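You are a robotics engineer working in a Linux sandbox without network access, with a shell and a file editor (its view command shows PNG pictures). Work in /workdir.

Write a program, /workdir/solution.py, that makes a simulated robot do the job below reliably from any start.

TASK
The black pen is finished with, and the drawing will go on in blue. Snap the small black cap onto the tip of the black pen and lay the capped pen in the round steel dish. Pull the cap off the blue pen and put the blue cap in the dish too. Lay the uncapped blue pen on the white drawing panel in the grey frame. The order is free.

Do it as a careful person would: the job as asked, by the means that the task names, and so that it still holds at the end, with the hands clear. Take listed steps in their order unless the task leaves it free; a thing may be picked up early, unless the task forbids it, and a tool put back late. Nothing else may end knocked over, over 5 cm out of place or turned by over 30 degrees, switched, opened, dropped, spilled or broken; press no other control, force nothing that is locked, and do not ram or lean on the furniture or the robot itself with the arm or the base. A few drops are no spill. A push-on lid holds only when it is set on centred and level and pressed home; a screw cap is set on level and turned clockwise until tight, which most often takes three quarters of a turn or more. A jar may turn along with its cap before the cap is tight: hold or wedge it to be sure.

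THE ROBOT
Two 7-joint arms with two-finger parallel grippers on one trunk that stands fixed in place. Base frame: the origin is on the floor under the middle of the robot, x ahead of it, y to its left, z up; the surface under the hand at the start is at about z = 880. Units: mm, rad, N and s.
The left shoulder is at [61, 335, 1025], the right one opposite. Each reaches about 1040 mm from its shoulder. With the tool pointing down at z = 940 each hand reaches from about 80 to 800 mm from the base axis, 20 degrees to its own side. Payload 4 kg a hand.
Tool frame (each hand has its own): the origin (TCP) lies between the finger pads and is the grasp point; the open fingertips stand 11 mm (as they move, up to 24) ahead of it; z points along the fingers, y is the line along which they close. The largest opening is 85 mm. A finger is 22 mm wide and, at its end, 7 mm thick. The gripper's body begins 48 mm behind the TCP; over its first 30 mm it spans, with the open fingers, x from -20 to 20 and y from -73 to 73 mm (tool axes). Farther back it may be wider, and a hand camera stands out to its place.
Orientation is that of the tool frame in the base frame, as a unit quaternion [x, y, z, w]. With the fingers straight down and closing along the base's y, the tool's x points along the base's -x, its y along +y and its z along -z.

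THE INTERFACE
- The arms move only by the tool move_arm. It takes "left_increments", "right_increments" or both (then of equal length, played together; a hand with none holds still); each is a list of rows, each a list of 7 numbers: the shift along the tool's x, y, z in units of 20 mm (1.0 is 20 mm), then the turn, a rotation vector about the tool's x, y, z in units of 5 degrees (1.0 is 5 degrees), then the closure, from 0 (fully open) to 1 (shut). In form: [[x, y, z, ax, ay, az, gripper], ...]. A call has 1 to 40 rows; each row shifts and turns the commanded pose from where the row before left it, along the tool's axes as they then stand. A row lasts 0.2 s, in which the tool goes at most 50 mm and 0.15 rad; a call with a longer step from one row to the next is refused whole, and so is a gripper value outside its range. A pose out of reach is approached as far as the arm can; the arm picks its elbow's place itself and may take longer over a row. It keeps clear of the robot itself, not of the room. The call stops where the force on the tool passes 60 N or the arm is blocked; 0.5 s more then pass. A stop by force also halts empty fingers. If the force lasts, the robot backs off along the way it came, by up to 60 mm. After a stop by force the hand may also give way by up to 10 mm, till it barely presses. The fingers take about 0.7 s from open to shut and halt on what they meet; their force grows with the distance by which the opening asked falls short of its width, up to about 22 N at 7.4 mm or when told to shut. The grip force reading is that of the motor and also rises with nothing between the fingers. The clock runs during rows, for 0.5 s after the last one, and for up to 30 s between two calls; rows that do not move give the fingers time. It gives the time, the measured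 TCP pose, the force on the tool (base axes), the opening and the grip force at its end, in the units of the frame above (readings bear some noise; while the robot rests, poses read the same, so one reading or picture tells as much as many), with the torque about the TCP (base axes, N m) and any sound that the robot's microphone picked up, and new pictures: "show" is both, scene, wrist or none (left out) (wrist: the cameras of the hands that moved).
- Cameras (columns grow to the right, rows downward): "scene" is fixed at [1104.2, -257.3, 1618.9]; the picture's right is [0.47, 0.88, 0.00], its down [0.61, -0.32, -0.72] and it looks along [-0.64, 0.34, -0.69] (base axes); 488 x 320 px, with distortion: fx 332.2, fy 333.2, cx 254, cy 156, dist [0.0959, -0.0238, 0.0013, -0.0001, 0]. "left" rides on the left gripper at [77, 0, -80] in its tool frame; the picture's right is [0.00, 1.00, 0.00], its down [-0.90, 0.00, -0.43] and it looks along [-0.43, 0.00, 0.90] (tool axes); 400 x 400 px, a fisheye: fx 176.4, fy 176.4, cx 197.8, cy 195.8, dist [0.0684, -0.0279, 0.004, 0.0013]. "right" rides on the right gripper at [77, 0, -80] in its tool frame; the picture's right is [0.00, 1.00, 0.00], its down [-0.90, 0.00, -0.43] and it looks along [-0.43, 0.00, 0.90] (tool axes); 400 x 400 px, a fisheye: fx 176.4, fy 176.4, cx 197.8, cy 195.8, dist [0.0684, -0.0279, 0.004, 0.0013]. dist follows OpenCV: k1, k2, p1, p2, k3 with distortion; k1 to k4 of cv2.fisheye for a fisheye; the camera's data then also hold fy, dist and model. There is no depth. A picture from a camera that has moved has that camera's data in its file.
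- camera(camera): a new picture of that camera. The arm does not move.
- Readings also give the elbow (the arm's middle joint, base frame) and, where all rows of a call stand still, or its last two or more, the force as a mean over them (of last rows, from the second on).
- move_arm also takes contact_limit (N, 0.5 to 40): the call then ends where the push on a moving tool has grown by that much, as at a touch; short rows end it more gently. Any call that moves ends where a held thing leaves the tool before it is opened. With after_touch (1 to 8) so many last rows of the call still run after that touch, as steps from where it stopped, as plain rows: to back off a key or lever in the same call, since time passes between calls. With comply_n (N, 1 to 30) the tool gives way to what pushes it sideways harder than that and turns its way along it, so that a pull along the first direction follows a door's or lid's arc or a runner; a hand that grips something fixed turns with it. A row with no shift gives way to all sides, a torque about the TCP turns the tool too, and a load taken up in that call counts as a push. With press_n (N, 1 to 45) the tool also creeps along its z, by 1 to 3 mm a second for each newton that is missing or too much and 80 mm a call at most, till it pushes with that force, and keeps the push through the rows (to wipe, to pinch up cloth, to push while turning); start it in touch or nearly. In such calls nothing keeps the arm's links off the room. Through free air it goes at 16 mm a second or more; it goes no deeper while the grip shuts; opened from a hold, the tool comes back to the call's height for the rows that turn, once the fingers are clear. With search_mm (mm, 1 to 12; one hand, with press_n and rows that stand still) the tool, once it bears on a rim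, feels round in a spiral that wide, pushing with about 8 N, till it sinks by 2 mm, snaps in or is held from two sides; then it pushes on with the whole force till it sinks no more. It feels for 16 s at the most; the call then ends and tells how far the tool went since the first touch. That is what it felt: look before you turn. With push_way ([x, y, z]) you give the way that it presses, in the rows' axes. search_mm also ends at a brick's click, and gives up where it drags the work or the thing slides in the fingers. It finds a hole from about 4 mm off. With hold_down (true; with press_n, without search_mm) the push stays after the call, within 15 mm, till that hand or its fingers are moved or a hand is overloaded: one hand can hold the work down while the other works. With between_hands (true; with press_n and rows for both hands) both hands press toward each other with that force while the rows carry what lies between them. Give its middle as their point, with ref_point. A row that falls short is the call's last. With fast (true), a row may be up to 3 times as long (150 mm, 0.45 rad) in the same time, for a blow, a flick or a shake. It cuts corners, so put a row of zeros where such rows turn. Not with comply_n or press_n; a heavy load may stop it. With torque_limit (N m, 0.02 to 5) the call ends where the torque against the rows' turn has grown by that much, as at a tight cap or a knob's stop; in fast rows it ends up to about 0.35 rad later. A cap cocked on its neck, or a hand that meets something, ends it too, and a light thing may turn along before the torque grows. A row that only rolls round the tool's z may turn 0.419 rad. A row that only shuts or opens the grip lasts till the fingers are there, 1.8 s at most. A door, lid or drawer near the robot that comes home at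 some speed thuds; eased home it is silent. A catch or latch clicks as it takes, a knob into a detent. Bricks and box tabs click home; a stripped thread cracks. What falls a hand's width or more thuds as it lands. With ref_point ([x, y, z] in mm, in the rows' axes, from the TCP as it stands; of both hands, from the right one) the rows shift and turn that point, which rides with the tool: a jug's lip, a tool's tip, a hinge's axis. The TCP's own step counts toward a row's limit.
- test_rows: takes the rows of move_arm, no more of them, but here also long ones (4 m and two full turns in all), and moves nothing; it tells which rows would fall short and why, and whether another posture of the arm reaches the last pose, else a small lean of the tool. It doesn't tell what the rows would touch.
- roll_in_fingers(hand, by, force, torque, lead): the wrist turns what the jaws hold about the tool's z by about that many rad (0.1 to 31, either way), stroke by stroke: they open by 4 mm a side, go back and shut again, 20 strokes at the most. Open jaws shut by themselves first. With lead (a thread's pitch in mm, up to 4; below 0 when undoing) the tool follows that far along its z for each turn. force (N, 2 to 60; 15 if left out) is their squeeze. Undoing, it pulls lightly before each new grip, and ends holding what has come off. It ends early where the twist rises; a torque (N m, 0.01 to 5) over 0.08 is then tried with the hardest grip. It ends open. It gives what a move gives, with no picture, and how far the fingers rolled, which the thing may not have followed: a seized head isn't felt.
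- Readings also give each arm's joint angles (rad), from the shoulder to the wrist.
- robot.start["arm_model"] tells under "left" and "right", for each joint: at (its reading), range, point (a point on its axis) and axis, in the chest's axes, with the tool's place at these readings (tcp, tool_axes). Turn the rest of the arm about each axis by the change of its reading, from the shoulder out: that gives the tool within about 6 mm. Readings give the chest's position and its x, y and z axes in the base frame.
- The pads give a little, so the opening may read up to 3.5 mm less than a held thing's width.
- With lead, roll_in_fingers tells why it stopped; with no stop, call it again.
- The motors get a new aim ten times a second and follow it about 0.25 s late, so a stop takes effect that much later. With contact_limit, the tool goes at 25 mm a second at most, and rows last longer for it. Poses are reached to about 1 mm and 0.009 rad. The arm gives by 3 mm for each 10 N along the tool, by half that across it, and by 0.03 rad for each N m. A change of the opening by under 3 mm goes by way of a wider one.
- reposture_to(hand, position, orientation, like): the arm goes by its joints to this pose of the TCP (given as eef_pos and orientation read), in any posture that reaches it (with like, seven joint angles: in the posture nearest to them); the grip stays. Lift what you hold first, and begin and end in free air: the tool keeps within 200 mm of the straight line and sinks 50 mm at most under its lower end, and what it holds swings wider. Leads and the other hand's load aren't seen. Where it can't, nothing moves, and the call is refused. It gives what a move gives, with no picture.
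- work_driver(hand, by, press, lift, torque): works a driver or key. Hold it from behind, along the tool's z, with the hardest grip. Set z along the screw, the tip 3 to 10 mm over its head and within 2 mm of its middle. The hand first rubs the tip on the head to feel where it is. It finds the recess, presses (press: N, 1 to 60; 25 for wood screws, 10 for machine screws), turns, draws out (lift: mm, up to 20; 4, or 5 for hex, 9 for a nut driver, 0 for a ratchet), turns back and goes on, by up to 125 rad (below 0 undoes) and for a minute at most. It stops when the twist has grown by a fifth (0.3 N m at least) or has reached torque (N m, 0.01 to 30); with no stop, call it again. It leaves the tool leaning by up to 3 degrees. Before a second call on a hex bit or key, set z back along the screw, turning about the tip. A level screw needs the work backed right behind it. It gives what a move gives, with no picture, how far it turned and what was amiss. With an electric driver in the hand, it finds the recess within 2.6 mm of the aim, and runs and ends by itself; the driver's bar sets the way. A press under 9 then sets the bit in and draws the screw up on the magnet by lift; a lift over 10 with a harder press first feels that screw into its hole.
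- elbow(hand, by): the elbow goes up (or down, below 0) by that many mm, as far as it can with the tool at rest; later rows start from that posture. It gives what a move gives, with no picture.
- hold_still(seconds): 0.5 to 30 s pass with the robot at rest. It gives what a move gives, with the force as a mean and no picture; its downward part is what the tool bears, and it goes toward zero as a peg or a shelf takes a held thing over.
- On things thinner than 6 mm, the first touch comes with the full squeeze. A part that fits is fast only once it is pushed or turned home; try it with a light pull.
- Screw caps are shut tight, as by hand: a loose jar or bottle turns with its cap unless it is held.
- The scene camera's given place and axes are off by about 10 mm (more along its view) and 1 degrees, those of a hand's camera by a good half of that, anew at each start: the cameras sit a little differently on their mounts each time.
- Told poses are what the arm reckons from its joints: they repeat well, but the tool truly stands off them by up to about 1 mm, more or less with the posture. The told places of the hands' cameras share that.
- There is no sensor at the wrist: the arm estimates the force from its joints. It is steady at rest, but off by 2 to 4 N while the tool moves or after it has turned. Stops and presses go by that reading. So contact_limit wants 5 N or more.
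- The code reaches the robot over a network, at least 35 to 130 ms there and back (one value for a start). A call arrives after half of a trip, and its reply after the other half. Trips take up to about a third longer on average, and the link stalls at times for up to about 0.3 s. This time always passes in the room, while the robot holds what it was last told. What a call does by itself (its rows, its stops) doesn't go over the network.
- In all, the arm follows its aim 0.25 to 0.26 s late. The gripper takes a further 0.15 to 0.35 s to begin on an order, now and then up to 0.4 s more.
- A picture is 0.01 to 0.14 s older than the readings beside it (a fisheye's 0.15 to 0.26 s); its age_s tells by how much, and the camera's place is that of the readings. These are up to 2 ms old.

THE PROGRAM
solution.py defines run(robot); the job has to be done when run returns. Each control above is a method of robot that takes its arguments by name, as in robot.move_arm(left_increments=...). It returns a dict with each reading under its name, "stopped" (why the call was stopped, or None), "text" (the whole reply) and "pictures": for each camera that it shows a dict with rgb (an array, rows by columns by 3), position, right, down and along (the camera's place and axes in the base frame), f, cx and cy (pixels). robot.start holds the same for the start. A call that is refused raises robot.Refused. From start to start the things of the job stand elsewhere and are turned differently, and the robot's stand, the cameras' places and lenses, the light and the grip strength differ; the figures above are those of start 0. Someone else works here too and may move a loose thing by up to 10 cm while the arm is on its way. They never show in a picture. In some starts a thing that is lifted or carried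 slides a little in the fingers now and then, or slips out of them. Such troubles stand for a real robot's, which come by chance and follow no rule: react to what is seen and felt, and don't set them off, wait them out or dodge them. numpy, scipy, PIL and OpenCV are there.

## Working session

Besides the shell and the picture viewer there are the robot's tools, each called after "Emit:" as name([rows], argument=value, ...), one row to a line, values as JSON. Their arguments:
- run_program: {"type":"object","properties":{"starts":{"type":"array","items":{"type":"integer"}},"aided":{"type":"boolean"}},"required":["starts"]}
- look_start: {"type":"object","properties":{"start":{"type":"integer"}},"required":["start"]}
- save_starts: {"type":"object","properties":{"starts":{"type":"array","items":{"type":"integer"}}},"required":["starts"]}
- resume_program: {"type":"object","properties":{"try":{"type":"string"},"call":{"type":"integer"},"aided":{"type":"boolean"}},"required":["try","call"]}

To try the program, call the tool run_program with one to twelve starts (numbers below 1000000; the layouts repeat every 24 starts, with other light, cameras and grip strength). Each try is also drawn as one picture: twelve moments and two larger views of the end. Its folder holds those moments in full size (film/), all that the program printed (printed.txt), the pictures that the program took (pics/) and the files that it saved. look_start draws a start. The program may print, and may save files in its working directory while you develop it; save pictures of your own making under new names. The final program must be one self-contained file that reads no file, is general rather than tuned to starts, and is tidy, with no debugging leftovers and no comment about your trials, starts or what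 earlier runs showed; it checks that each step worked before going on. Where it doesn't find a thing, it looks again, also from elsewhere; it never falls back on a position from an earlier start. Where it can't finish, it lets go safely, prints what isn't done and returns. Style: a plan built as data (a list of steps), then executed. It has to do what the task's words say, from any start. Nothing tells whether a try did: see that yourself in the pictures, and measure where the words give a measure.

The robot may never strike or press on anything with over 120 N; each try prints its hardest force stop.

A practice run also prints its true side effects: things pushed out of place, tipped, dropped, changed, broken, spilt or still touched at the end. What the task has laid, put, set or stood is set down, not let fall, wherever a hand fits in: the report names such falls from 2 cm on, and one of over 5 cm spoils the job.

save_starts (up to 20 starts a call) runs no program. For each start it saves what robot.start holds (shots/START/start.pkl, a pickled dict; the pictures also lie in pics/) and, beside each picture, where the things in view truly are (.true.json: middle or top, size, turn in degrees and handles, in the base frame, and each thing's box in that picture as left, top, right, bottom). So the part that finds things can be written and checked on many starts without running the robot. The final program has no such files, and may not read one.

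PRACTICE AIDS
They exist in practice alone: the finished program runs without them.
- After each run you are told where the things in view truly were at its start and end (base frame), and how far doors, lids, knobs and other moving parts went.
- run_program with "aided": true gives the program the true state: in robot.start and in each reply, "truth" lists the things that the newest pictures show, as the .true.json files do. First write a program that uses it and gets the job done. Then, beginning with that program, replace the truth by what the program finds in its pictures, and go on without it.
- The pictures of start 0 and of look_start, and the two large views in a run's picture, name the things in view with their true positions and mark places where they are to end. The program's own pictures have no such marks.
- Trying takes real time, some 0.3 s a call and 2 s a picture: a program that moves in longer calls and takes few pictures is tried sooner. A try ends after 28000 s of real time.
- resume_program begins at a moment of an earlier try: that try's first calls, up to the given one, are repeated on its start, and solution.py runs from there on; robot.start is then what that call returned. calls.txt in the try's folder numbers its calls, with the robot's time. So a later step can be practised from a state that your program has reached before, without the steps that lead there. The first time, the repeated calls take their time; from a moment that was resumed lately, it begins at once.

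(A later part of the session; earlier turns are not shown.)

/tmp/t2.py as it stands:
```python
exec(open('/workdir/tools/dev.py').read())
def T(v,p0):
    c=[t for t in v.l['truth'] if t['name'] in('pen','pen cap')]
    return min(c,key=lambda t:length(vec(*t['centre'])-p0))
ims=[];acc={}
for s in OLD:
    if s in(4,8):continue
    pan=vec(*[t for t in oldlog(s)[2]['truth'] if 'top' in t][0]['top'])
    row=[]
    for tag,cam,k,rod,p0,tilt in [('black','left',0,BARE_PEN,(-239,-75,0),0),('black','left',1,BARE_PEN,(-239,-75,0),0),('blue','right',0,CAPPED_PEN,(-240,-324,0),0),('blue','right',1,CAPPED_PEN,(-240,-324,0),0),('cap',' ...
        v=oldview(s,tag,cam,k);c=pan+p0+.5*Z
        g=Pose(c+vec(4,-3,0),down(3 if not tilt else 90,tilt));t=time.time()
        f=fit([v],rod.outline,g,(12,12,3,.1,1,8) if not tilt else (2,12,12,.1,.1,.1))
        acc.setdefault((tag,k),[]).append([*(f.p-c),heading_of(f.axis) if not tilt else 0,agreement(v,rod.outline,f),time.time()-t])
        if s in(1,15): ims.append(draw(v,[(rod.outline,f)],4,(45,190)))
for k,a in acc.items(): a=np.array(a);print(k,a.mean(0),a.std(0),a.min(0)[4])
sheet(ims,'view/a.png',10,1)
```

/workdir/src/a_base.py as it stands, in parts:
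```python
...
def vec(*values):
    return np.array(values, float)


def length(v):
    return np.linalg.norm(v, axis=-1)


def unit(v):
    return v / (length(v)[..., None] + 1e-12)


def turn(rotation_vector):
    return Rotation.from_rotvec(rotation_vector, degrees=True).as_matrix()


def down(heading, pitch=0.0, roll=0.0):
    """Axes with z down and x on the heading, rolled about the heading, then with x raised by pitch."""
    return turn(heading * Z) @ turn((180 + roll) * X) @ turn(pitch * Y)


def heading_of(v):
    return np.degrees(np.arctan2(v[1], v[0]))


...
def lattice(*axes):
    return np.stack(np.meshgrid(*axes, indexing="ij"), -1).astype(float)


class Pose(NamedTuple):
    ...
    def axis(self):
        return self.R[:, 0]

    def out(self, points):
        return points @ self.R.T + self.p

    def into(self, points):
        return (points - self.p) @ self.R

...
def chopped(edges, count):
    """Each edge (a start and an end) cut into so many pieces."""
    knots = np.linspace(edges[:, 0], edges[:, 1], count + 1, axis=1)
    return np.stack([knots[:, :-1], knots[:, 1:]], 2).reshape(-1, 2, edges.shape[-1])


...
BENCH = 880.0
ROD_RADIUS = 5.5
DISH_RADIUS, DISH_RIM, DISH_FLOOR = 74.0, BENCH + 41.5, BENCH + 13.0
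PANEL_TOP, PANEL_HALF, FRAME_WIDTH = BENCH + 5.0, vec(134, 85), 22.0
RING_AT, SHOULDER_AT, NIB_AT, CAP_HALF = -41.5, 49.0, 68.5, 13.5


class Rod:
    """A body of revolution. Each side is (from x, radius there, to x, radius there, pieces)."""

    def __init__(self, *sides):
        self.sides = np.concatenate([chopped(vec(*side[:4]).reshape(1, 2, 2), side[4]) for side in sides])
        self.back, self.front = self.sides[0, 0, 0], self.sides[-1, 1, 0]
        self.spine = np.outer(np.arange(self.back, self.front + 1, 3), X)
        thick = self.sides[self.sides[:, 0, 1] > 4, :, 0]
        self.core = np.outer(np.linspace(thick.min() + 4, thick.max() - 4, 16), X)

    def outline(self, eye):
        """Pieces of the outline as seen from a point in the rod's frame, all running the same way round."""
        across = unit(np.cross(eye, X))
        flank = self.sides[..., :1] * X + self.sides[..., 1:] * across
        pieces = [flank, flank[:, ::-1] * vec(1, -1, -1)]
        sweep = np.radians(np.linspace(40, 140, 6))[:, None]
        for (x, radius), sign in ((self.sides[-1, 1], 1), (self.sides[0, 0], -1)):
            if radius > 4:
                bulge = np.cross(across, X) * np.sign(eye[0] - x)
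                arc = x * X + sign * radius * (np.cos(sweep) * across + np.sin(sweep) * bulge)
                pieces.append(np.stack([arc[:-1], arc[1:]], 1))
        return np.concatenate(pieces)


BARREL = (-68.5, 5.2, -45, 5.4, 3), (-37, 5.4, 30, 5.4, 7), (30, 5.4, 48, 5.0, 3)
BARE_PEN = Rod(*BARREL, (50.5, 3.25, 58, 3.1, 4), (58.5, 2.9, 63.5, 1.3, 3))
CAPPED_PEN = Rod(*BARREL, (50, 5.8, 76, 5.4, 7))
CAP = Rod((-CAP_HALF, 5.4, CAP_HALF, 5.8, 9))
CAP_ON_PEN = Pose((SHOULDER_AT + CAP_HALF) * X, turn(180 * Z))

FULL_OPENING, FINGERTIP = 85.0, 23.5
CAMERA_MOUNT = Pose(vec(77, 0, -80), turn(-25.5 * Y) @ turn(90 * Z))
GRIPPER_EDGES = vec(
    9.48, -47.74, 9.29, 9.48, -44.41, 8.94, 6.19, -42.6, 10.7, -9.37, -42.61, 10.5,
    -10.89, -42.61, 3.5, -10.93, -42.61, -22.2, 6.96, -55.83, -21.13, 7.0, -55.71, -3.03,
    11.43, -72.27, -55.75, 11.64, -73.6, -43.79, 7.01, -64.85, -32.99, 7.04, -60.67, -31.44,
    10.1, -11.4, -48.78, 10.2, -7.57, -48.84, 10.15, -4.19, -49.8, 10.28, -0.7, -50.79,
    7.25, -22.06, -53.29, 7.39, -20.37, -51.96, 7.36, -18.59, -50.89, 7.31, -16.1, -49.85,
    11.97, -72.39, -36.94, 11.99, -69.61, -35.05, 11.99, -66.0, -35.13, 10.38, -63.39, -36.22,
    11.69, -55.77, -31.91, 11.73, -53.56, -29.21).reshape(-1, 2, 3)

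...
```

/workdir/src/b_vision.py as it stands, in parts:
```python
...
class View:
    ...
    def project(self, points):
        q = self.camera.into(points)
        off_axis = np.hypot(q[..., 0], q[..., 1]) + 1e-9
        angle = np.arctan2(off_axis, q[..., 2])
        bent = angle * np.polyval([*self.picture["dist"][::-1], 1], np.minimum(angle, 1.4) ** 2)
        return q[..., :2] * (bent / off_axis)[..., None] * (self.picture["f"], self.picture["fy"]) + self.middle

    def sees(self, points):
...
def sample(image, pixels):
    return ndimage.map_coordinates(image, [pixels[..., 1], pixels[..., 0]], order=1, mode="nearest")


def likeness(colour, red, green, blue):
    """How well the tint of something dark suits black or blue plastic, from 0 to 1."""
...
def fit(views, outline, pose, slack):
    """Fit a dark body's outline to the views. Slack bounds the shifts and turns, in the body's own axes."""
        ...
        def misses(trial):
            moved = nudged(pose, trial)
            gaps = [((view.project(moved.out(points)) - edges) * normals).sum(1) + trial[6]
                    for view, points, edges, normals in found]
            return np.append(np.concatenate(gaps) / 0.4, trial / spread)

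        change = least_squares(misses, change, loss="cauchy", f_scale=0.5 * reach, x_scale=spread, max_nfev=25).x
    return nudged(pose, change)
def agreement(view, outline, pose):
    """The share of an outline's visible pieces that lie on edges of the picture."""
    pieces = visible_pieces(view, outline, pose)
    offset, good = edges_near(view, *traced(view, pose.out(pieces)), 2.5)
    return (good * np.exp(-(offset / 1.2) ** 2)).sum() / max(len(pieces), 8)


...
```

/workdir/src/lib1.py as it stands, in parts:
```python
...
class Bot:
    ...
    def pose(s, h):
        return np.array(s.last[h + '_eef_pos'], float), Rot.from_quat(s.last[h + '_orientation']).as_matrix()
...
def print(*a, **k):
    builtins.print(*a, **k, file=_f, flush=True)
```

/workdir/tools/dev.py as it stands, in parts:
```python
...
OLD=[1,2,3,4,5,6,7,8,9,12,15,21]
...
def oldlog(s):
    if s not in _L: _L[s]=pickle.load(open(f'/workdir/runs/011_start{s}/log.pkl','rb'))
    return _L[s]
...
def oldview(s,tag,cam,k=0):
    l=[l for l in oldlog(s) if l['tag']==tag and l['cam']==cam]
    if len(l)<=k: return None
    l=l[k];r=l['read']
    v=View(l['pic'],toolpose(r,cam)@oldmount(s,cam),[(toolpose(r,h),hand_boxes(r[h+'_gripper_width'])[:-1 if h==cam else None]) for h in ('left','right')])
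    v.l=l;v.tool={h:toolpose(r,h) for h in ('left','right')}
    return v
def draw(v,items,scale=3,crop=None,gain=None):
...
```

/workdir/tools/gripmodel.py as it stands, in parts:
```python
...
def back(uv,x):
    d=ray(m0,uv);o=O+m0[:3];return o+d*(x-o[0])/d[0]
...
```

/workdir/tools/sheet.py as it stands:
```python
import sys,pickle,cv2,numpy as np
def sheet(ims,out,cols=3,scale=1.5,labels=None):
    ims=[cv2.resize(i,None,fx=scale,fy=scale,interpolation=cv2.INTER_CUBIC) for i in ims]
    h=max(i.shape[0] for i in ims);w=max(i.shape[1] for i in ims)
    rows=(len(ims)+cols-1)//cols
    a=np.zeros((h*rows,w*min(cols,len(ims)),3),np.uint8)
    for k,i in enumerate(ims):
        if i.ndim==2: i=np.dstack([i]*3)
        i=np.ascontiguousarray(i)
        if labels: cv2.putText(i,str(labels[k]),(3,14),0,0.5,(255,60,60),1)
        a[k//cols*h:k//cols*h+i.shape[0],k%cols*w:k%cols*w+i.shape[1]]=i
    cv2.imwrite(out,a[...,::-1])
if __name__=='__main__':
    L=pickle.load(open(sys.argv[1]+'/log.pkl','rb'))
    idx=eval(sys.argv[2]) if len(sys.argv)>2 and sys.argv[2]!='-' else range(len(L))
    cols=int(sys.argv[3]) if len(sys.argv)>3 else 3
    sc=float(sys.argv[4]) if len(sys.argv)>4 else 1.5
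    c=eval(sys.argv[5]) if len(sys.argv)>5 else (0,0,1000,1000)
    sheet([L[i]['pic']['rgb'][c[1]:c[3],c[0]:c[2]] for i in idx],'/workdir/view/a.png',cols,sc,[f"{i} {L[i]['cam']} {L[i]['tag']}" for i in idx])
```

View /workdir/view/b.png

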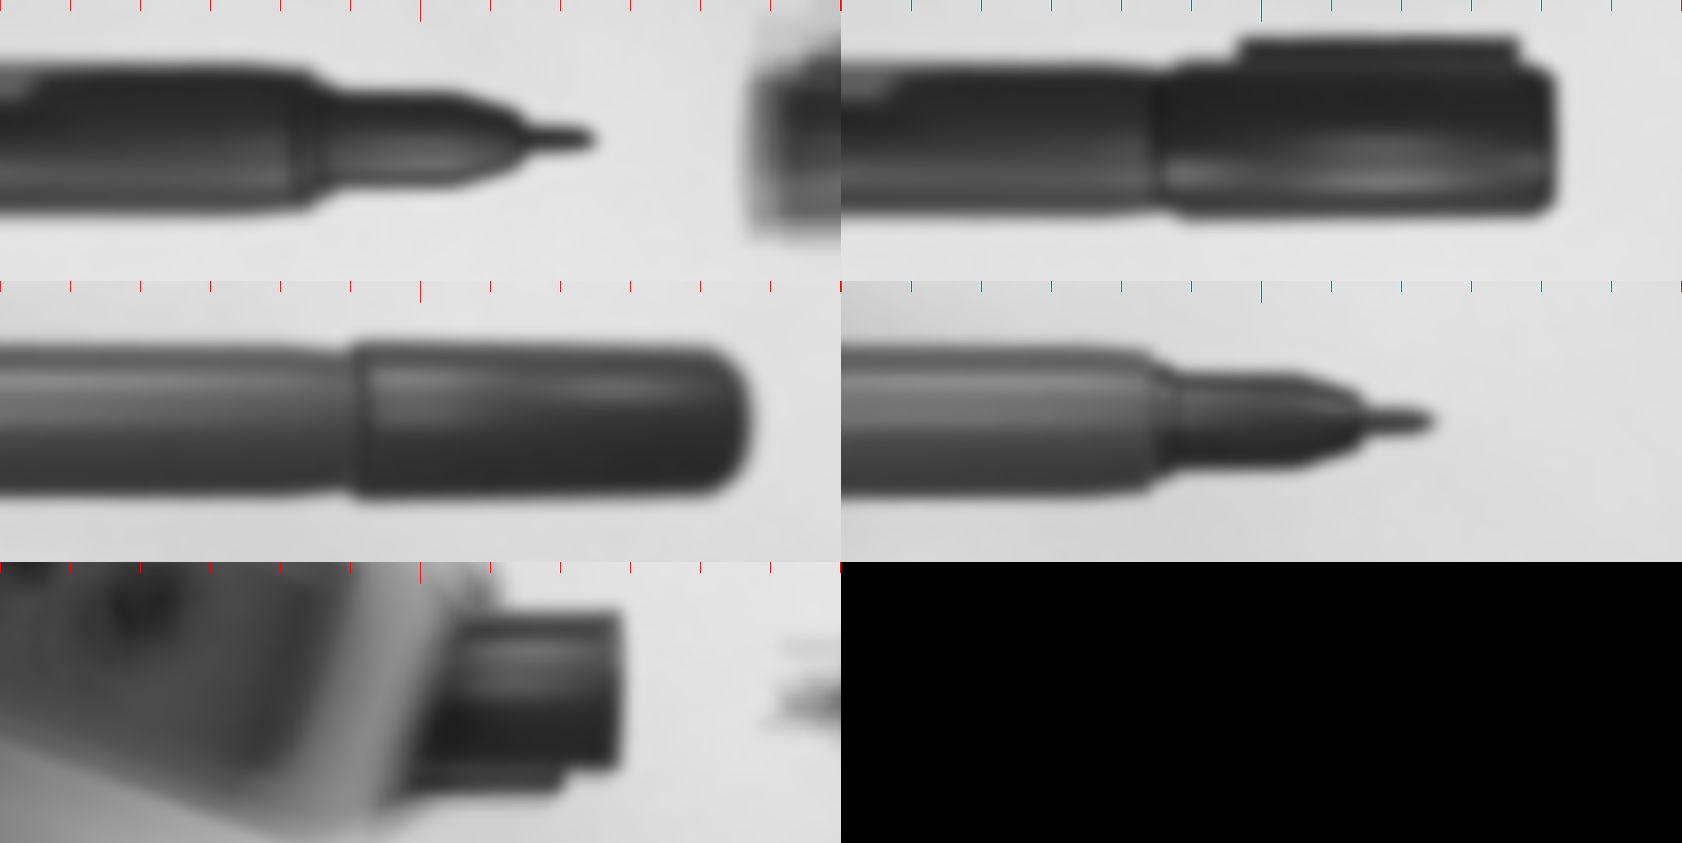

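```bash
cd /workdir && python3 - <<'E'
s=open('src/a_base.py').read()
i=s.index('class Rod:');j=s.index('FULL_OPENING, FINGERTIP')
s=s[:i]+'''class Rod:
    """A body of revolution, perhaps with a pocket clip at some angle round its axis.

    An end is (x, radius of its face); a side is (from x, radius there, to x, radius there, pieces).
    """

    def __init__(self, back, sides, front, clip=None):
        self.back, self.front, self.clip = back, front, clip
        self.sides = np.concatenate([chopped(vec(*side[:4]).reshape(1, 2, 2), side[4]) for side in sides])
        self.spine = np.outer(np.linspace(back[0], front[0], round((front[0] - back[0]) / 3)), X)

    def flank(self, across):
        x, radius = self.sides[..., :1], self.sides[..., 1:]
        if self.clip is not None:
            _, beside, ahead = turn(self.clip * X) @ across
            radius = np.maximum(radius, (7.5 * ahead + 1.1 * abs(beside)) * (x < 9.5))
        return x * X + radius * across

    def outline(self, eye):
        """Pieces of the outline as seen from a point in the rod's frame, all running the same way round."""
        across = unit(np.cross(eye, X))
        pieces = [self.flank(across), self.flank(-across)[:, ::-1]]
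        sweep = np.radians(np.linspace(40, 140, 6))[:, None]
        for (x, radius), sign in ((self.front, 1), (self.back, -1)):
            if radius:
                bulge = np.cross(across, X) * np.sign(eye[0] - x)
                arc = x * X + sign * radius * (np.cos(sweep) * across + np.sin(sweep) * bulge)
                pieces.append(np.stack([arc[:-1], arc[1:]], 1))
        return np.concatenate(pieces)


BUTT = (-68.5, 4.0)
BARREL = [(-67, 5.2, -45, 5.4, 3), (-37, 5.47, 44, 5.47, 10)]
BARE_PEN = [Rod(BUTT, BARREL + [(51, 3.5, 57.5, 3.5, 4), (58.5, 3.4, 63, 1.95, 3)], (NIB_AT, 0))]
CAPPED_PEN = [Rod(BUTT, BARREL + [(51, 5.75, 74.5, 5.25, 5)], (SHOULDER_AT + 2 * CAP_HALF, 4.2))]
CAP = [Rod((-CAP_HALF, 4.2), [(-11, 5.25, 9, 5.7, 7), (10, 5.72, 13, 5.75, 2)], (CAP_HALF, 5.6), clip)
       for clip in range(0, 360, 45)]
CAP_ON_PEN = Pose((SHOULDER_AT + CAP_HALF) * X, turn(180 * Z))

'''+s[j:]
s=s.replace('-41.5, 49.0, 68.5','-41.5, 49.5, 68.5')
open('src/a_base.py','w').write(s)
s=open('src/b_vision.py').read()
s=s.replace('''            return np.append(np.concatenate(gaps) / 0.4, trial / spread)

        change = least_squares(misses, change, loss="cauchy", f_scale=0.5 * reach, x_scale=spread, max_nfev=25).x''','''            return np.append(0.6 * reach * np.arctan(np.concatenate(gaps) / (0.3 * reach)), trial / spread)

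        change = least_squares(misses, change, x_scale=spread, max_nfev=25).x''')
open('src/b_vision.py','w').write(s)
E
cat > src/c_find.py <<'E'


# ---------------------------------------------------------------------------- finding

class Chart:
    """A view laid flat on a level square round a point. Its first index runs along x, its second along y."""

    def __init__(self, view, centre, half, step):
        ticks = np.arange(-half, half, step)
        self.step, self.points = step, centre + lattice(ticks, ticks, [0])[:, :, 0]
        self.seen = view.sees(self.points)
        pixels = view.project(self.points)
        self.rgb = [sample(channel, pixels) for channel in (view.red, view.green, view.blue)]

    def edges(self):
        """Edge strength, up to 1, as complex numbers whose angle is twice that of the edge's normal."""
        red, green, blue = np.log(np.add(self.rgb, 0.05))
        field, energy = 0, 0.012 ** 2
        for image in (green, 3 * ((red + blue) / 2 - green)):
            slope = ndimage.gaussian_filter(image, 1, (1, 0)) + 1j * ndimage.gaussian_filter(image, 1, (0, 1))
            field, energy = field + slope ** 2, energy + abs(slope) ** 2
        return field / energy * ndimage.binary_erosion(self.seen, iterations=2)

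    def slender(self, colour):
        """From 0 to 1, where something narrow of that colour is darker than its surroundings."""
        shade = (self.rgb[0] + self.rgb[1]) * self.seen
        disc = cv2.getStructuringElement(cv2.MORPH_ELLIPSE, (int(26 / self.step) | 1,) * 2)
        darkness = 1 - (shade + 0.1) / (cv2.morphologyEx(shade, cv2.MORPH_CLOSE, disc) + 0.1)
        return np.clip((darkness - 0.15) / 0.3, 0, 1) * likeness(colour, *self.rgb) * self.seen

    def matches(self, field, template, angles, count):
        """The best places of a template, which gives its points (x + iy) and their weights for a complex turn."""
        shape = [fft.next_fast_len(n + int(abs(template(1)[0]).max() / self.step) + 1) for n in field.shape]
        spectrum = fft.fft2(ndimage.gaussian_filter(field, 0.7).astype(np.complex64), shape)
        best, best_angle = np.zeros(field.shape), np.zeros(field.shape)
        for angle in angles:
            points, weights = template(np.exp(1j * np.radians(angle)))
            kernel = np.zeros(shape, np.complex64)
            np.add.at(kernel, tuple(np.rint(np.divide([points.real, points.imag], self.step)).astype(int)), weights)
            score = fft.ifft2(spectrum * fft.fft2(kernel).conj()).real[:field.shape[0], :field.shape[1]]
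            best_angle[score > best] = angle
            best = np.maximum(best, score)
        peaks = np.argwhere(best == ndimage.maximum_filter(best, int(40 / self.step)))
        peaks = sorted(map(tuple, peaks), key=lambda cell: -best[cell])[:count]
        return [(best[cell], self.points[cell], best_angle[cell]) for cell in peaks]


class Sighting(NamedTuple):
    quality: float
    pose: Pose = None


def best_of(sightings):
    return max(sightings, key=lambda sighting: sighting.quality, default=Sighting(0))


def edge_template(points, normals):
    return lambda spin: (points * spin, (normals * spin) ** 2 / len(points))


def find_dish(view, centre, half):
    chart = Chart(view, vec(*centre[:2], DISH_RIM), half + DISH_RADIUS, np.clip(half / 120, 1, 2))
    around = np.exp(2j * np.pi * np.arange(360) / 360)
    quality, place, _ = chart.matches(chart.edges(), edge_template((DISH_RADIUS - 1) * around, around), [0], 1)[0]
    return Sighting(quality, Pose(place))


def find_panel(view, centre, half):
    chart = Chart(view, vec(*centre[:2], PANEL_TOP + 3), half + length(PANEL_HALF), 2.5)
    run = np.linspace(-0.95, 0.95, 70)
    points = np.append(PANEL_HALF[0] * run + 1j * PANEL_HALF[1], PANEL_HALF[0] + 1j * PANEL_HALF[1] * run)
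    template = edge_template(np.append(points, -points), np.repeat([1j, 1, 1j, 1], len(run)))
    quality, place, angle = chart.matches(chart.edges(), template, range(0, 180, 2), 1)[0]
    return Sighting(quality, Pose(vec(*place[:2], PANEL_TOP), turn(angle * Z)))


def rod_quality(view, rod, colour, pose):
    """How well a view bears out a rod: by its outline, its colour and, on a pen, the grey ring near the butt."""
    spine = pose.out(rod.spine[2:-2])
    spine = spine[view.sees(spine)]
    if not len(spine):
        return 0.0
    tint = [np.median(sample(channel, view.project(spine))) for channel in (view.red, view.green, view.blue)]
    quality = agreement(view, rod.outline, pose) * likeness(colour, *tint)
    ring = pose.out(np.outer(RING_AT + np.arange(-6, 7, 1.5), X) + ROD_RADIUS * unit(pose.into(view.camera.p) * (0, 1, 1)))
    if rod not in CAP and view.sees(ring).all():
        red = sample(view.red, view.project(ring)) + 0.05
        quality *= np.interp(red[2:-2].max() / red[[0, -1]].max(), (1.05, 1.2), (0.85, 1))
    return quality


def fit_rod(views, rods, colour, pose, slack):
    """The best fit near a pose of any of the rod's variants; the worst view gives its quality."""
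    fits = [(rod, fit(views, rod.outline, pose, slack)) for rod in rods]
    return best_of(Sighting(min(rod_quality(view, rod, colour, at) for view in views), at) for rod, at in fits)


def find_rod(view, rods, colour, centre, half, ruled_out):
    """Search a square for a pen or cap at rest, lying either way round or, a cap, standing on its mouth."""
    size = rods[0].front[0]
    chart = Chart(view, vec(*centre[:2], BENCH + (9 if rods is CAP else ROD_RADIUS)), half + size, 2)
    body = lattice(np.arange(-0.8, 0.81, 2 / size) * size, [-2, 0, 2]).reshape(-1, 2) @ (1, 1j)
    fence = np.concatenate([body + 13j, body - 13j, (size + 12) * np.exp(1j * np.arange(0, 6.28, 0.1))])
    points, weights = np.append(body, fence), np.repeat([1 / len(body), -1 / len(fence)], [len(body), len(fence)])
    sightings = []
    for score, place, angle in chart.matches(chart.slender(colour), lambda spin: (points * spin, weights),
                                             np.arange(0, 180, 300 / size), 12):
        if score > 0.25 and not ruled_out(place):
            guesses = [(Pose(place, down(angle + flip)), (14, 8, 8, 0.1, 3, 400 / size)) for flip in (0, 180)]
            if rods is CAP:
                guesses.append((Pose(vec(*place[:2], BENCH + CAP_HALF), down(90, -90)), (1, 12, 12, 0.1, 0.1, 0.1)))
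            sightings += [fit_rod([view], rods[:1], colour, pose, slack) for pose, slack in guesses]
    return best_of(sightings)
E
cat > /tmp/t3.py <<'E'
exec(open('/workdir/tools/dev.py').read())
no=lambda p:False
for s in OLD:
    pan=vec(*[t for t in oldlog(s)[2]['truth'] if 'top' in t][0]['top'])
    dish=vec(*[t for t in oldlog(s)[0]['truth'] if 'dish' in t['name']][0]['centre'])
    t=time.time();o=[]
    def rep(f,c): o.append('%.2f %s %.0f/%.0f'%(f.quality,np.round(f.pose.p-c).astype(int),heading_of(f.pose.axis),90*f.pose.axis[2]) if f.pose else 'none')
    v=oldview(s,'survey','left');rep(find_dish(v,v.camera.p,400),dish+20.5*Z)
    v=oldview(s,'panel','right');rep(find_panel(v,vec(750,100,0),300),pan)
    v=oldview(s,'survey','right')
    rep(find_rod(v,BARE_PEN,'black',v.camera.p,350,no),pan+(-239,-75,0))
    rep(find_rod(v,CAPPED_PEN,'blue',v.camera.p,350,no),pan+(-240,-324,0))
    rep(find_rod(v,CAP,'black',v.camera.p,350,no),pan+(-298,-205,8))
    print(s,' | '.join(o),'%.1f'%(time.time()-t))
    o=[]
    nr=lambda c,r:(lambda p:length((p-pan-c)[:2])<r)
    v2=oldview(s,'panel','right')
    print('   false: dish %.2f %.2f panel %.2f'%(find_dish(v,vec(450,-350,0),300).quality,find_dish(v2,vec(950,0,0),300).quality,find_panel(v,v.camera.p,300).quality),
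      'black %.2f blue %.2f cap %.2f'%tuple(max(find_rod(w,r,c,v.camera.p,350,nr(p,d)).quality for w in (v,v2)) for r,c,p,d in [(BARE_PEN,'black',(-239,-75,0),60),(CAPPED_PEN,'blue',(-240,-324,0),60),(CAP,'black',(-298,-205,8),25)]))
E
python3 /tmp/t3.py
```

```text
1 0.84 [1 1 0] 0/0 | 0.77 [1 2 0] 90/0 | 0.93 [1 1 1] -1/0 | 0.92 [ 0  1 -4] -0/0 | 0.86 [1 3 0] 104/-90 3.3
   false: dish 0.30 0.39 panel 0.58 black 0.50 blue 0.00 cap 0.83
2 0.75 [0 6 0] 0/0 | 0.79 [3 5 0] 90/0 | 0.96 [1 0 0] -0/-0 | 0.95 [ 1 -1 -3] -1/-1 | 0.99 [1 2 0] 118/-90 5.0
   false: dish 0.40 0.42 panel 0.62 black 0.43 blue 0.00 cap 0.96
3 0.83 [-3 -5  0] 0/0 | 0.81 [3 5 0] 90/0 | 0.97 [-1  1 -1] -0/-0 | 0.96 [-1 -1 -3] -1/-1 | 0.96 [  3 130  -5] 0/-1 4.1
   false: dish 0.42 0.42 panel 0.60 black 0.59 blue 0.00 cap 0.96
4 0.85 [2 4 0] 0/0 | 0.77 [3 0 0] 90/0 | 0.95 [0 0 1] 0/-1 | 0.94 [ 1 -1 -3] -0/-1 | 0.98 [1 2 0] 37/-90 3.8
   false: dish 0.38 0.40 panel 0.61 black 0.75 blue 0.00 cap 0.97
5 0.77 [8 4 0] 0/0 | 0.78 [1 5 0] 90/0 | 0.96 [0 0 0] -0/-0 | 0.96 [ 0 -1 -2] -1/-1 | 0.98 [  4 129  -4] 0/-0 3.0
   false: dish 0.40 0.40 panel 0.60 black 0.64 blue 0.00 cap 0.98
6 0.75 [ 4 -1  0] 0/0 | 0.81 [3 2 0] 90/0 | 0.96 [-1  1  0] -0/-0 | 0.96 [-1 -1 -3] -1/-1 | 0.95 [  3 129  -5] 0/-1 3.2
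   false: dish 0.40 0.41 panel 0.56 black 0.60 blue 0.00 cap 0.95
7 0.78 [ 4 -3  0] 0/0 | 0.74 [3 2 0] 90/0 | 0.96 [-1  0  0] -0/-0 | 0.93 [ 0 -1 -4] -0/-1 | 0.99 [-1  1  0] -133/-90 2.8
   false: dish 0.37 0.41 panel 0.58 black 0.55 blue 0.00 cap 0.95
8 0.81 [0 4 0] 0/0 | 0.77 [3 0 0] 90/0 | 0.95 [0 2 1] -0/-0 | 0.95 [ 1  0 -3] -0/-1 | 0.96 [0 3 0] 118/-90 3.9
   false: dish 0.41 0.39 panel 0.62 black 0.55 blue 0.00 cap 0.95
9 0.78 [1 2 0] 0/0 | 0.79 [1 2 0] 90/0 | 0.91 [0 0 1] -0/-1 | 0.94 [ 1 -1 -3] -0/-1 | 0.98 [0 1 0] -71/-90 3.5
   false: dish 0.40 0.42 panel 0.61 black 0.53 blue 0.00 cap 0.97
12 0.73 [-2  5  0] 0/0 | 0.79 [3 2 0] 90/0 | 0.91 [0 0 0] -0/-1 | 0.96 [ 1 -3 -3] -1/-1 | 0.96 [  3 129  -4] -2/1 4.5
   false: dish 0.42 0.42 panel 0.61 black 0.47 blue 0.00 cap 0.96
15 0.80 [ 2 -1  0] 0/0 | 0.79 [3 5 0] 90/0 | 0.97 [-1  0  0] -0/-0 | 0.95 [ 0 -1 -3] -0/-1 | 0.99 [-1  1  0] 171/-90 4.9
   false: dish 0.34 0.42 panel 0.60 black 0.62 blue 0.00 cap 0.97
21 0.83 [2 4 0] 0/0 | 0.77 [6 5 0] 90/0 | 0.95 [ 0  3 -1] -0/0 | 0.97 [ 1  0 -2] -0/-0 | 0.92 [0 2 0] -114/-90 4.3
   false: dish 0.30 0.42 panel 0.56 black 0.57 blue 0.00 cap 0.85
```

```bash
cd /workdir && python3 - <<'E'
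s=open('src/c_find.py').read()
i=s.index('    def edges(self)');j=s.index('    def slender')
s=s[:i]+'''    def edges(self, tint):
        """Edges, up to 1 strong, as complex numbers that point to the brighter and, by tint, less green side."""
        red, green, blue = np.log(np.add(self.rgb, 0.05))
        image = green + tint * ((red + blue) / 2 - green)
        slope = ndimage.gaussian_filter(image, 1.2, (1, 0)) + 1j * ndimage.gaussian_filter(image, 1.2, (0, 1))
        return slope / np.hypot(abs(slope), 0.025) * ndimage.binary_erosion(self.seen, iterations=2)

'''+s[j:]
i=s.index('def edge_template');j=s.index('def rod_quality')
s=s[:i]+'''def edge_template(points, normals):
    return lambda spin: (points * spin, normals * spin / len(points))


def rim_outline(_eye):
    rim = DISH_RADIUS * turn(np.outer(np.arange(0, -361, -5), Z)) @ X
    return np.stack([rim[:-1], rim[1:]], 1)


def find_dish(view, centre, half):
    chart = Chart(view, vec(*centre[:2], DISH_RIM), half + DISH_RADIUS, 2)
    around = np.exp(1j * np.radians(np.arange(360)))
    sightings = []
    for _, place, _ in chart.matches(chart.edges(0), edge_template(DISH_RADIUS * around, around), [0], 3):
        pose = fit([view], rim_outline, Pose(place), (20, 20, 1, 0.1, 0.1, 0.1))
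        shown = view.sees(pose.out(rim_outline(None))).mean()
        sightings.append(Sighting(agreement(view, rim_outline, pose) * min(1, shown / 0.7), pose))
    return best_of(sightings)


def find_panel(view, centre, half):
    chart = Chart(view, vec(*centre[:2], PANEL_TOP + 3), half + length(PANEL_HALF), 2.5)
    run = np.linspace(-0.95, 0.95, 70)
    points = np.append(PANEL_HALF[0] * run + 1j * PANEL_HALF[1], PANEL_HALF[0] + 1j * PANEL_HALF[1] * run)
    template = edge_template(np.append(points, -points), np.repeat([-1j, -1, 1j, 1], len(run)))
    quality, place, angle = chart.matches(chart.edges(4), template, range(0, 180, 2), 1)[0]
    return Sighting(quality, Pose(vec(*place[:2], PANEL_TOP), turn(angle * Z)))


'''+s[j:]
s=s.replace("-1 / len(fence)]","-40 / size / len(fence)]")
open('src/c_find.py','w').write(s)
E
python3 /tmp/t3.py; sed -i 's/rod.outline/rod[0].outline/g' /tmp/t2.py; python3 /tmp/t2.py
cat > /tmp/t4.py <<'E'
exec(open('/workdir/tools/dev.py').read())
ims=[]
for s in OLD:
    if s==4: continue
    o=[]
    for tag in ('dish','up','dish2','up2'):
        v=oldview(s,tag,'left');dish=vec(*[t for t in v.l['truth'] if 'dish' in t['name']][0]['centre'])
        f=find_dish(v,dish,120);o.append('%.2f %s'%(f.quality,np.round(f.pose.p-dish-20.5*Z,1)))
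        if s in (1,15): ims.append(draw(v,[(rim_outline,f.pose)],2,(230,230)))
    for k in (1,):
        v=oldview(s,'panel','right',k);pan=vec(*[t for t in oldlog(s)[2]['truth'] if 'top' in t][0]['top'])
        f=find_panel(v,pan,60);o.append('%.2f %s'%(f.quality,np.round(f.pose.p-pan,1)))
    print(s,' | '.join(o))
sheet(ims,'view/b.png',4,1)
E
python3 /tmp/t4.py
```

```text
1 0.29 [7 2 0] -0/0 | 0.63 [-2 -3  0] 90/0 | 0.93 [1 1 1] -1/0 | 0.92 [ 0  1 -4] -0/0 | 0.86 [1 3 0] 104/-90 2.9
   false: dish 0.19 0.14 panel 0.45 black 0.50 blue 0.41 cap 0.83
2 0.27 [-184 -422    0] -0/0 | 0.73 [-2 -3  0] 90/0 | 0.96 [1 0 0] -0/-0 | 0.95 [ 1 -1 -3] -1/-1 | 0.99 [1 2 0] 118/-90 5.1
   false: dish 0.27 0.22 panel 0.48 black 0.43 blue 0.00 cap 0.96
3 0.36 [-2 -4  0] -0/0 | 0.73 [-2 -3  0] 90/0 | 0.97 [-1  1 -1] -0/-0 | 0.96 [-1 -1 -3] -1/-1 | 0.96 [  3 130  -5] 0/-1 4.4
   false: dish 0.26 0.20 panel 0.47 black 0.59 blue 0.00 cap 0.96
4 0.43 [-143 -455    0] 0/-0 | 0.82 [1 0 0] 90/0 | 0.95 [0 0 1] 0/-1 | 0.94 [ 1 -1 -3] -0/-1 | 0.98 [1 2 0] 37/-90 3.2
   false: dish 0.32 0.22 panel 0.48 black 0.88 blue 0.00 cap 0.97
5 0.45 [5 5 0] 0/-0 | 0.74 [-2 -3  0] 90/0 | 0.96 [0 0 0] -0/-0 | 0.96 [ 0 -1 -2] -1/-1 | 0.98 [  4 129  -4] 0/-0 3.2
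   false: dish 0.28 0.22 panel 0.47 black 0.58 blue 0.00 cap 0.98
6 0.26 [-276 -218    0] 0/0 | 0.73 [-2 -3  0] 90/0 | 0.96 [-1  1  0] -0/-0 | 0.96 [-1 -1 -3] -1/-1 | 0.95 [  3 129  -5] 0/-1 3.4
   false: dish 0.28 0.21 panel 0.60 black 0.60 blue 0.00 cap 0.95
7 0.29 [ 6 -2  0] -0/-0 | 0.81 [1 0 0] 90/0 | 0.96 [-1  0  0] -0/-0 | 0.93 [ 0 -1 -4] -0/-1 | 0.99 [-1  1  0] -133/-90 3.2
   false: dish 0.28 0.17 panel 0.46 black 0.55 blue 0.00 cap 0.95
8 0.37 [5 0 0] -0/0 | 0.80 [1 0 0] 90/0 | 0.95 [0 2 1] -0/-0 | 0.95 [ 1  0 -3] -0/-1 | 0.96 [0 3 0] 118/-90 2.9
   false: dish 0.27 0.17 panel 0.47 black 0.55 blue 0.00 cap 0.95
9 0.25 [0 1 0] 0/-0 | 0.70 [-17  -3   0] 90/0 | 0.91 [0 0 1] -0/-1 | 0.94 [ 1 -1 -3] -0/-1 | 0.98 [0 1 0] -71/-90 2.9
   false: dish 0.33 0.22 panel 0.48 black 0.53 blue 0.00 cap 0.97
12 0.37 [-219 -451    0] -0/-0 | 0.71 [-2 -3  0] 90/0 | 0.91 [0 0 0] -0/-1 | 0.96 [ 1 -3 -3] -1/-1 | 0.96 [  3 129  -4] -2/1 3.6
   false: dish 0.30 0.12 panel 0.47 black 0.47 blue 0.00 cap 0.96
15 0.32 [2 1 0] -0/0 | 0.72 [-2 -3  0] 90/0 | 0.97 [-1  0  0] -0/-0 | 0.95 [ 0 -1 -3] -0/-1 | 0.99 [-1  1  0] 171/-90 3.4
   false: dish 0.28 0.17 panel 0.46 black 0.62 blue 0.00 cap 0.97
21 0.31 [2 1 0] 0/0 | 0.80 [ 1 -3  0] 90/0 | 0.95 [ 0  3 -1] -0/0 | 0.97 [ 1  0 -2] -0/-0 | 0.92 [0 2 0] -114/-90 3.4
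   false: dish 0.26 0.18 panel 0.48 black 0.57 blue 0.00 cap 0.85
('black', 0) [-0.14  0.19  0.69 -0.18  0.91  0.03] [0.54 0.43 0.21 0.07 0.02 0.01] 0.8759021773140729
('black', 1) [-0.36  0.45  0.76 -0.22  0.93  0.04] [0.41 0.28 0.12 0.07 0.02 0.  ] 0.8883290845331838
('blue', 0) [-0.47 -0.02 -0.77 -0.22  0.93  0.02] [0.62 0.65 0.39 0.07 0.02 0.  ] 0.888977582244366
('blue', 1) [-0.5  -0.09 -0.59 -0.19  0.93  0.02] [0.46 0.56 0.36 0.07 0.02 0.  ] 0.8847640099848317
('cap', 1) [-0.22  0.37 -0.19  0.    0.97  0.02] [0.33 0.54 0.09 0.   0.02 0.  ] 0.9262137990362759
1 0.67 [0.9 0.6 0.4] | 0.32 [ 4.1 -3.7 -0.3] | 0.55 [0.8 0.6 0.6] | 0.30 [ 5.2  0.9 -0.4] | 0.46 [23.8  1.3  0. ]
2 0.89 [1.1 1.4 0.3] | 0.82 [0.5 0.4 0.1] | 0.82 [-0.3 -0.3  0.3] | 0.63 [0.8 0.4 0.3] | 0.46 [28.8 76.3  0. ]
3 0.76 [0.3 0.2 0.3] | 0.29 [-2.1 -4.3 -0.3] | 0.74 [-0.2 -0.2  0.5] | 0.43 [-2.3  2.1 -0.4] | 0.47 [28.8 71.3  0. ]
5 0.77 [-0.2  1.8  0. ] | 0.28 [ 1.8 -5.3 -0.3] | 0.60 [-0.1  0.1  0.5] | 0.25 [ 0.2  3.7 -0.5] | 0.45 [31.3 96.3  0. ]
6 0.35 [-4.8 -3.1 -0.2] | 0.21 [-1.4 -7.1 -0.2] | 0.85 [ 0.8 -0.7  0.2] | 0.22 [ 0.7  2.9 -0.5] | 0.47 [28.8 98.8  0. ]
7 0.80 [0.1 2.5 0.2] | 0.33 [ 0.4 -6.9  0. ] | 0.68 [-1.   2.6  0.4] | 0.29 [ 3.7  2.  -0.5] | 0.49 [28.8 96.3  0. ]
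8 0.69 [0.3 1.2 0.3] | 0.33 [ 2.  -5.4 -0.2] | 0.62 [-0.8  0.5  0.5] | 0.61 [-0.   0.5  0.2] | 0.45 [28.8 73.8  0. ]
9 0.77 [0.4 0.4 0.3] | 0.30 [-3.3 -3.6 -0.3] | 0.79 [ 0.3 -0.6  0.4] | 0.71 [0.1 0.1 0.2] | 0.52 [-28.7  96.3   0. ]
12 0.80 [-0.8 -0.1  0.3] | 0.28 [-2.  -5.9 -0.2] | 0.87 [-0.2  0.1  0.2] | 0.71 [-0.3 -0.2  0.2] | 0.51 [-26.2 101.3   0. ]
15 0.81 [-0.5  0.2  0.3] | 0.60 [0.6 0.6 0.2] | 0.76 [-1.2  0.8  0.4] | 0.76 [-0.6 -0.   0.2] | 0.51 [31.3 76.3  0. ]
21 0.87 [-0.5  0.8  0.3] | 0.27 [ 0.5 -5.1 -0.4] | 0.66 [-0.2  0.4  0.6] | 0.71 [-0.6  0.1  0.2] | 0.47 [31.3 96.3  0. ]
```

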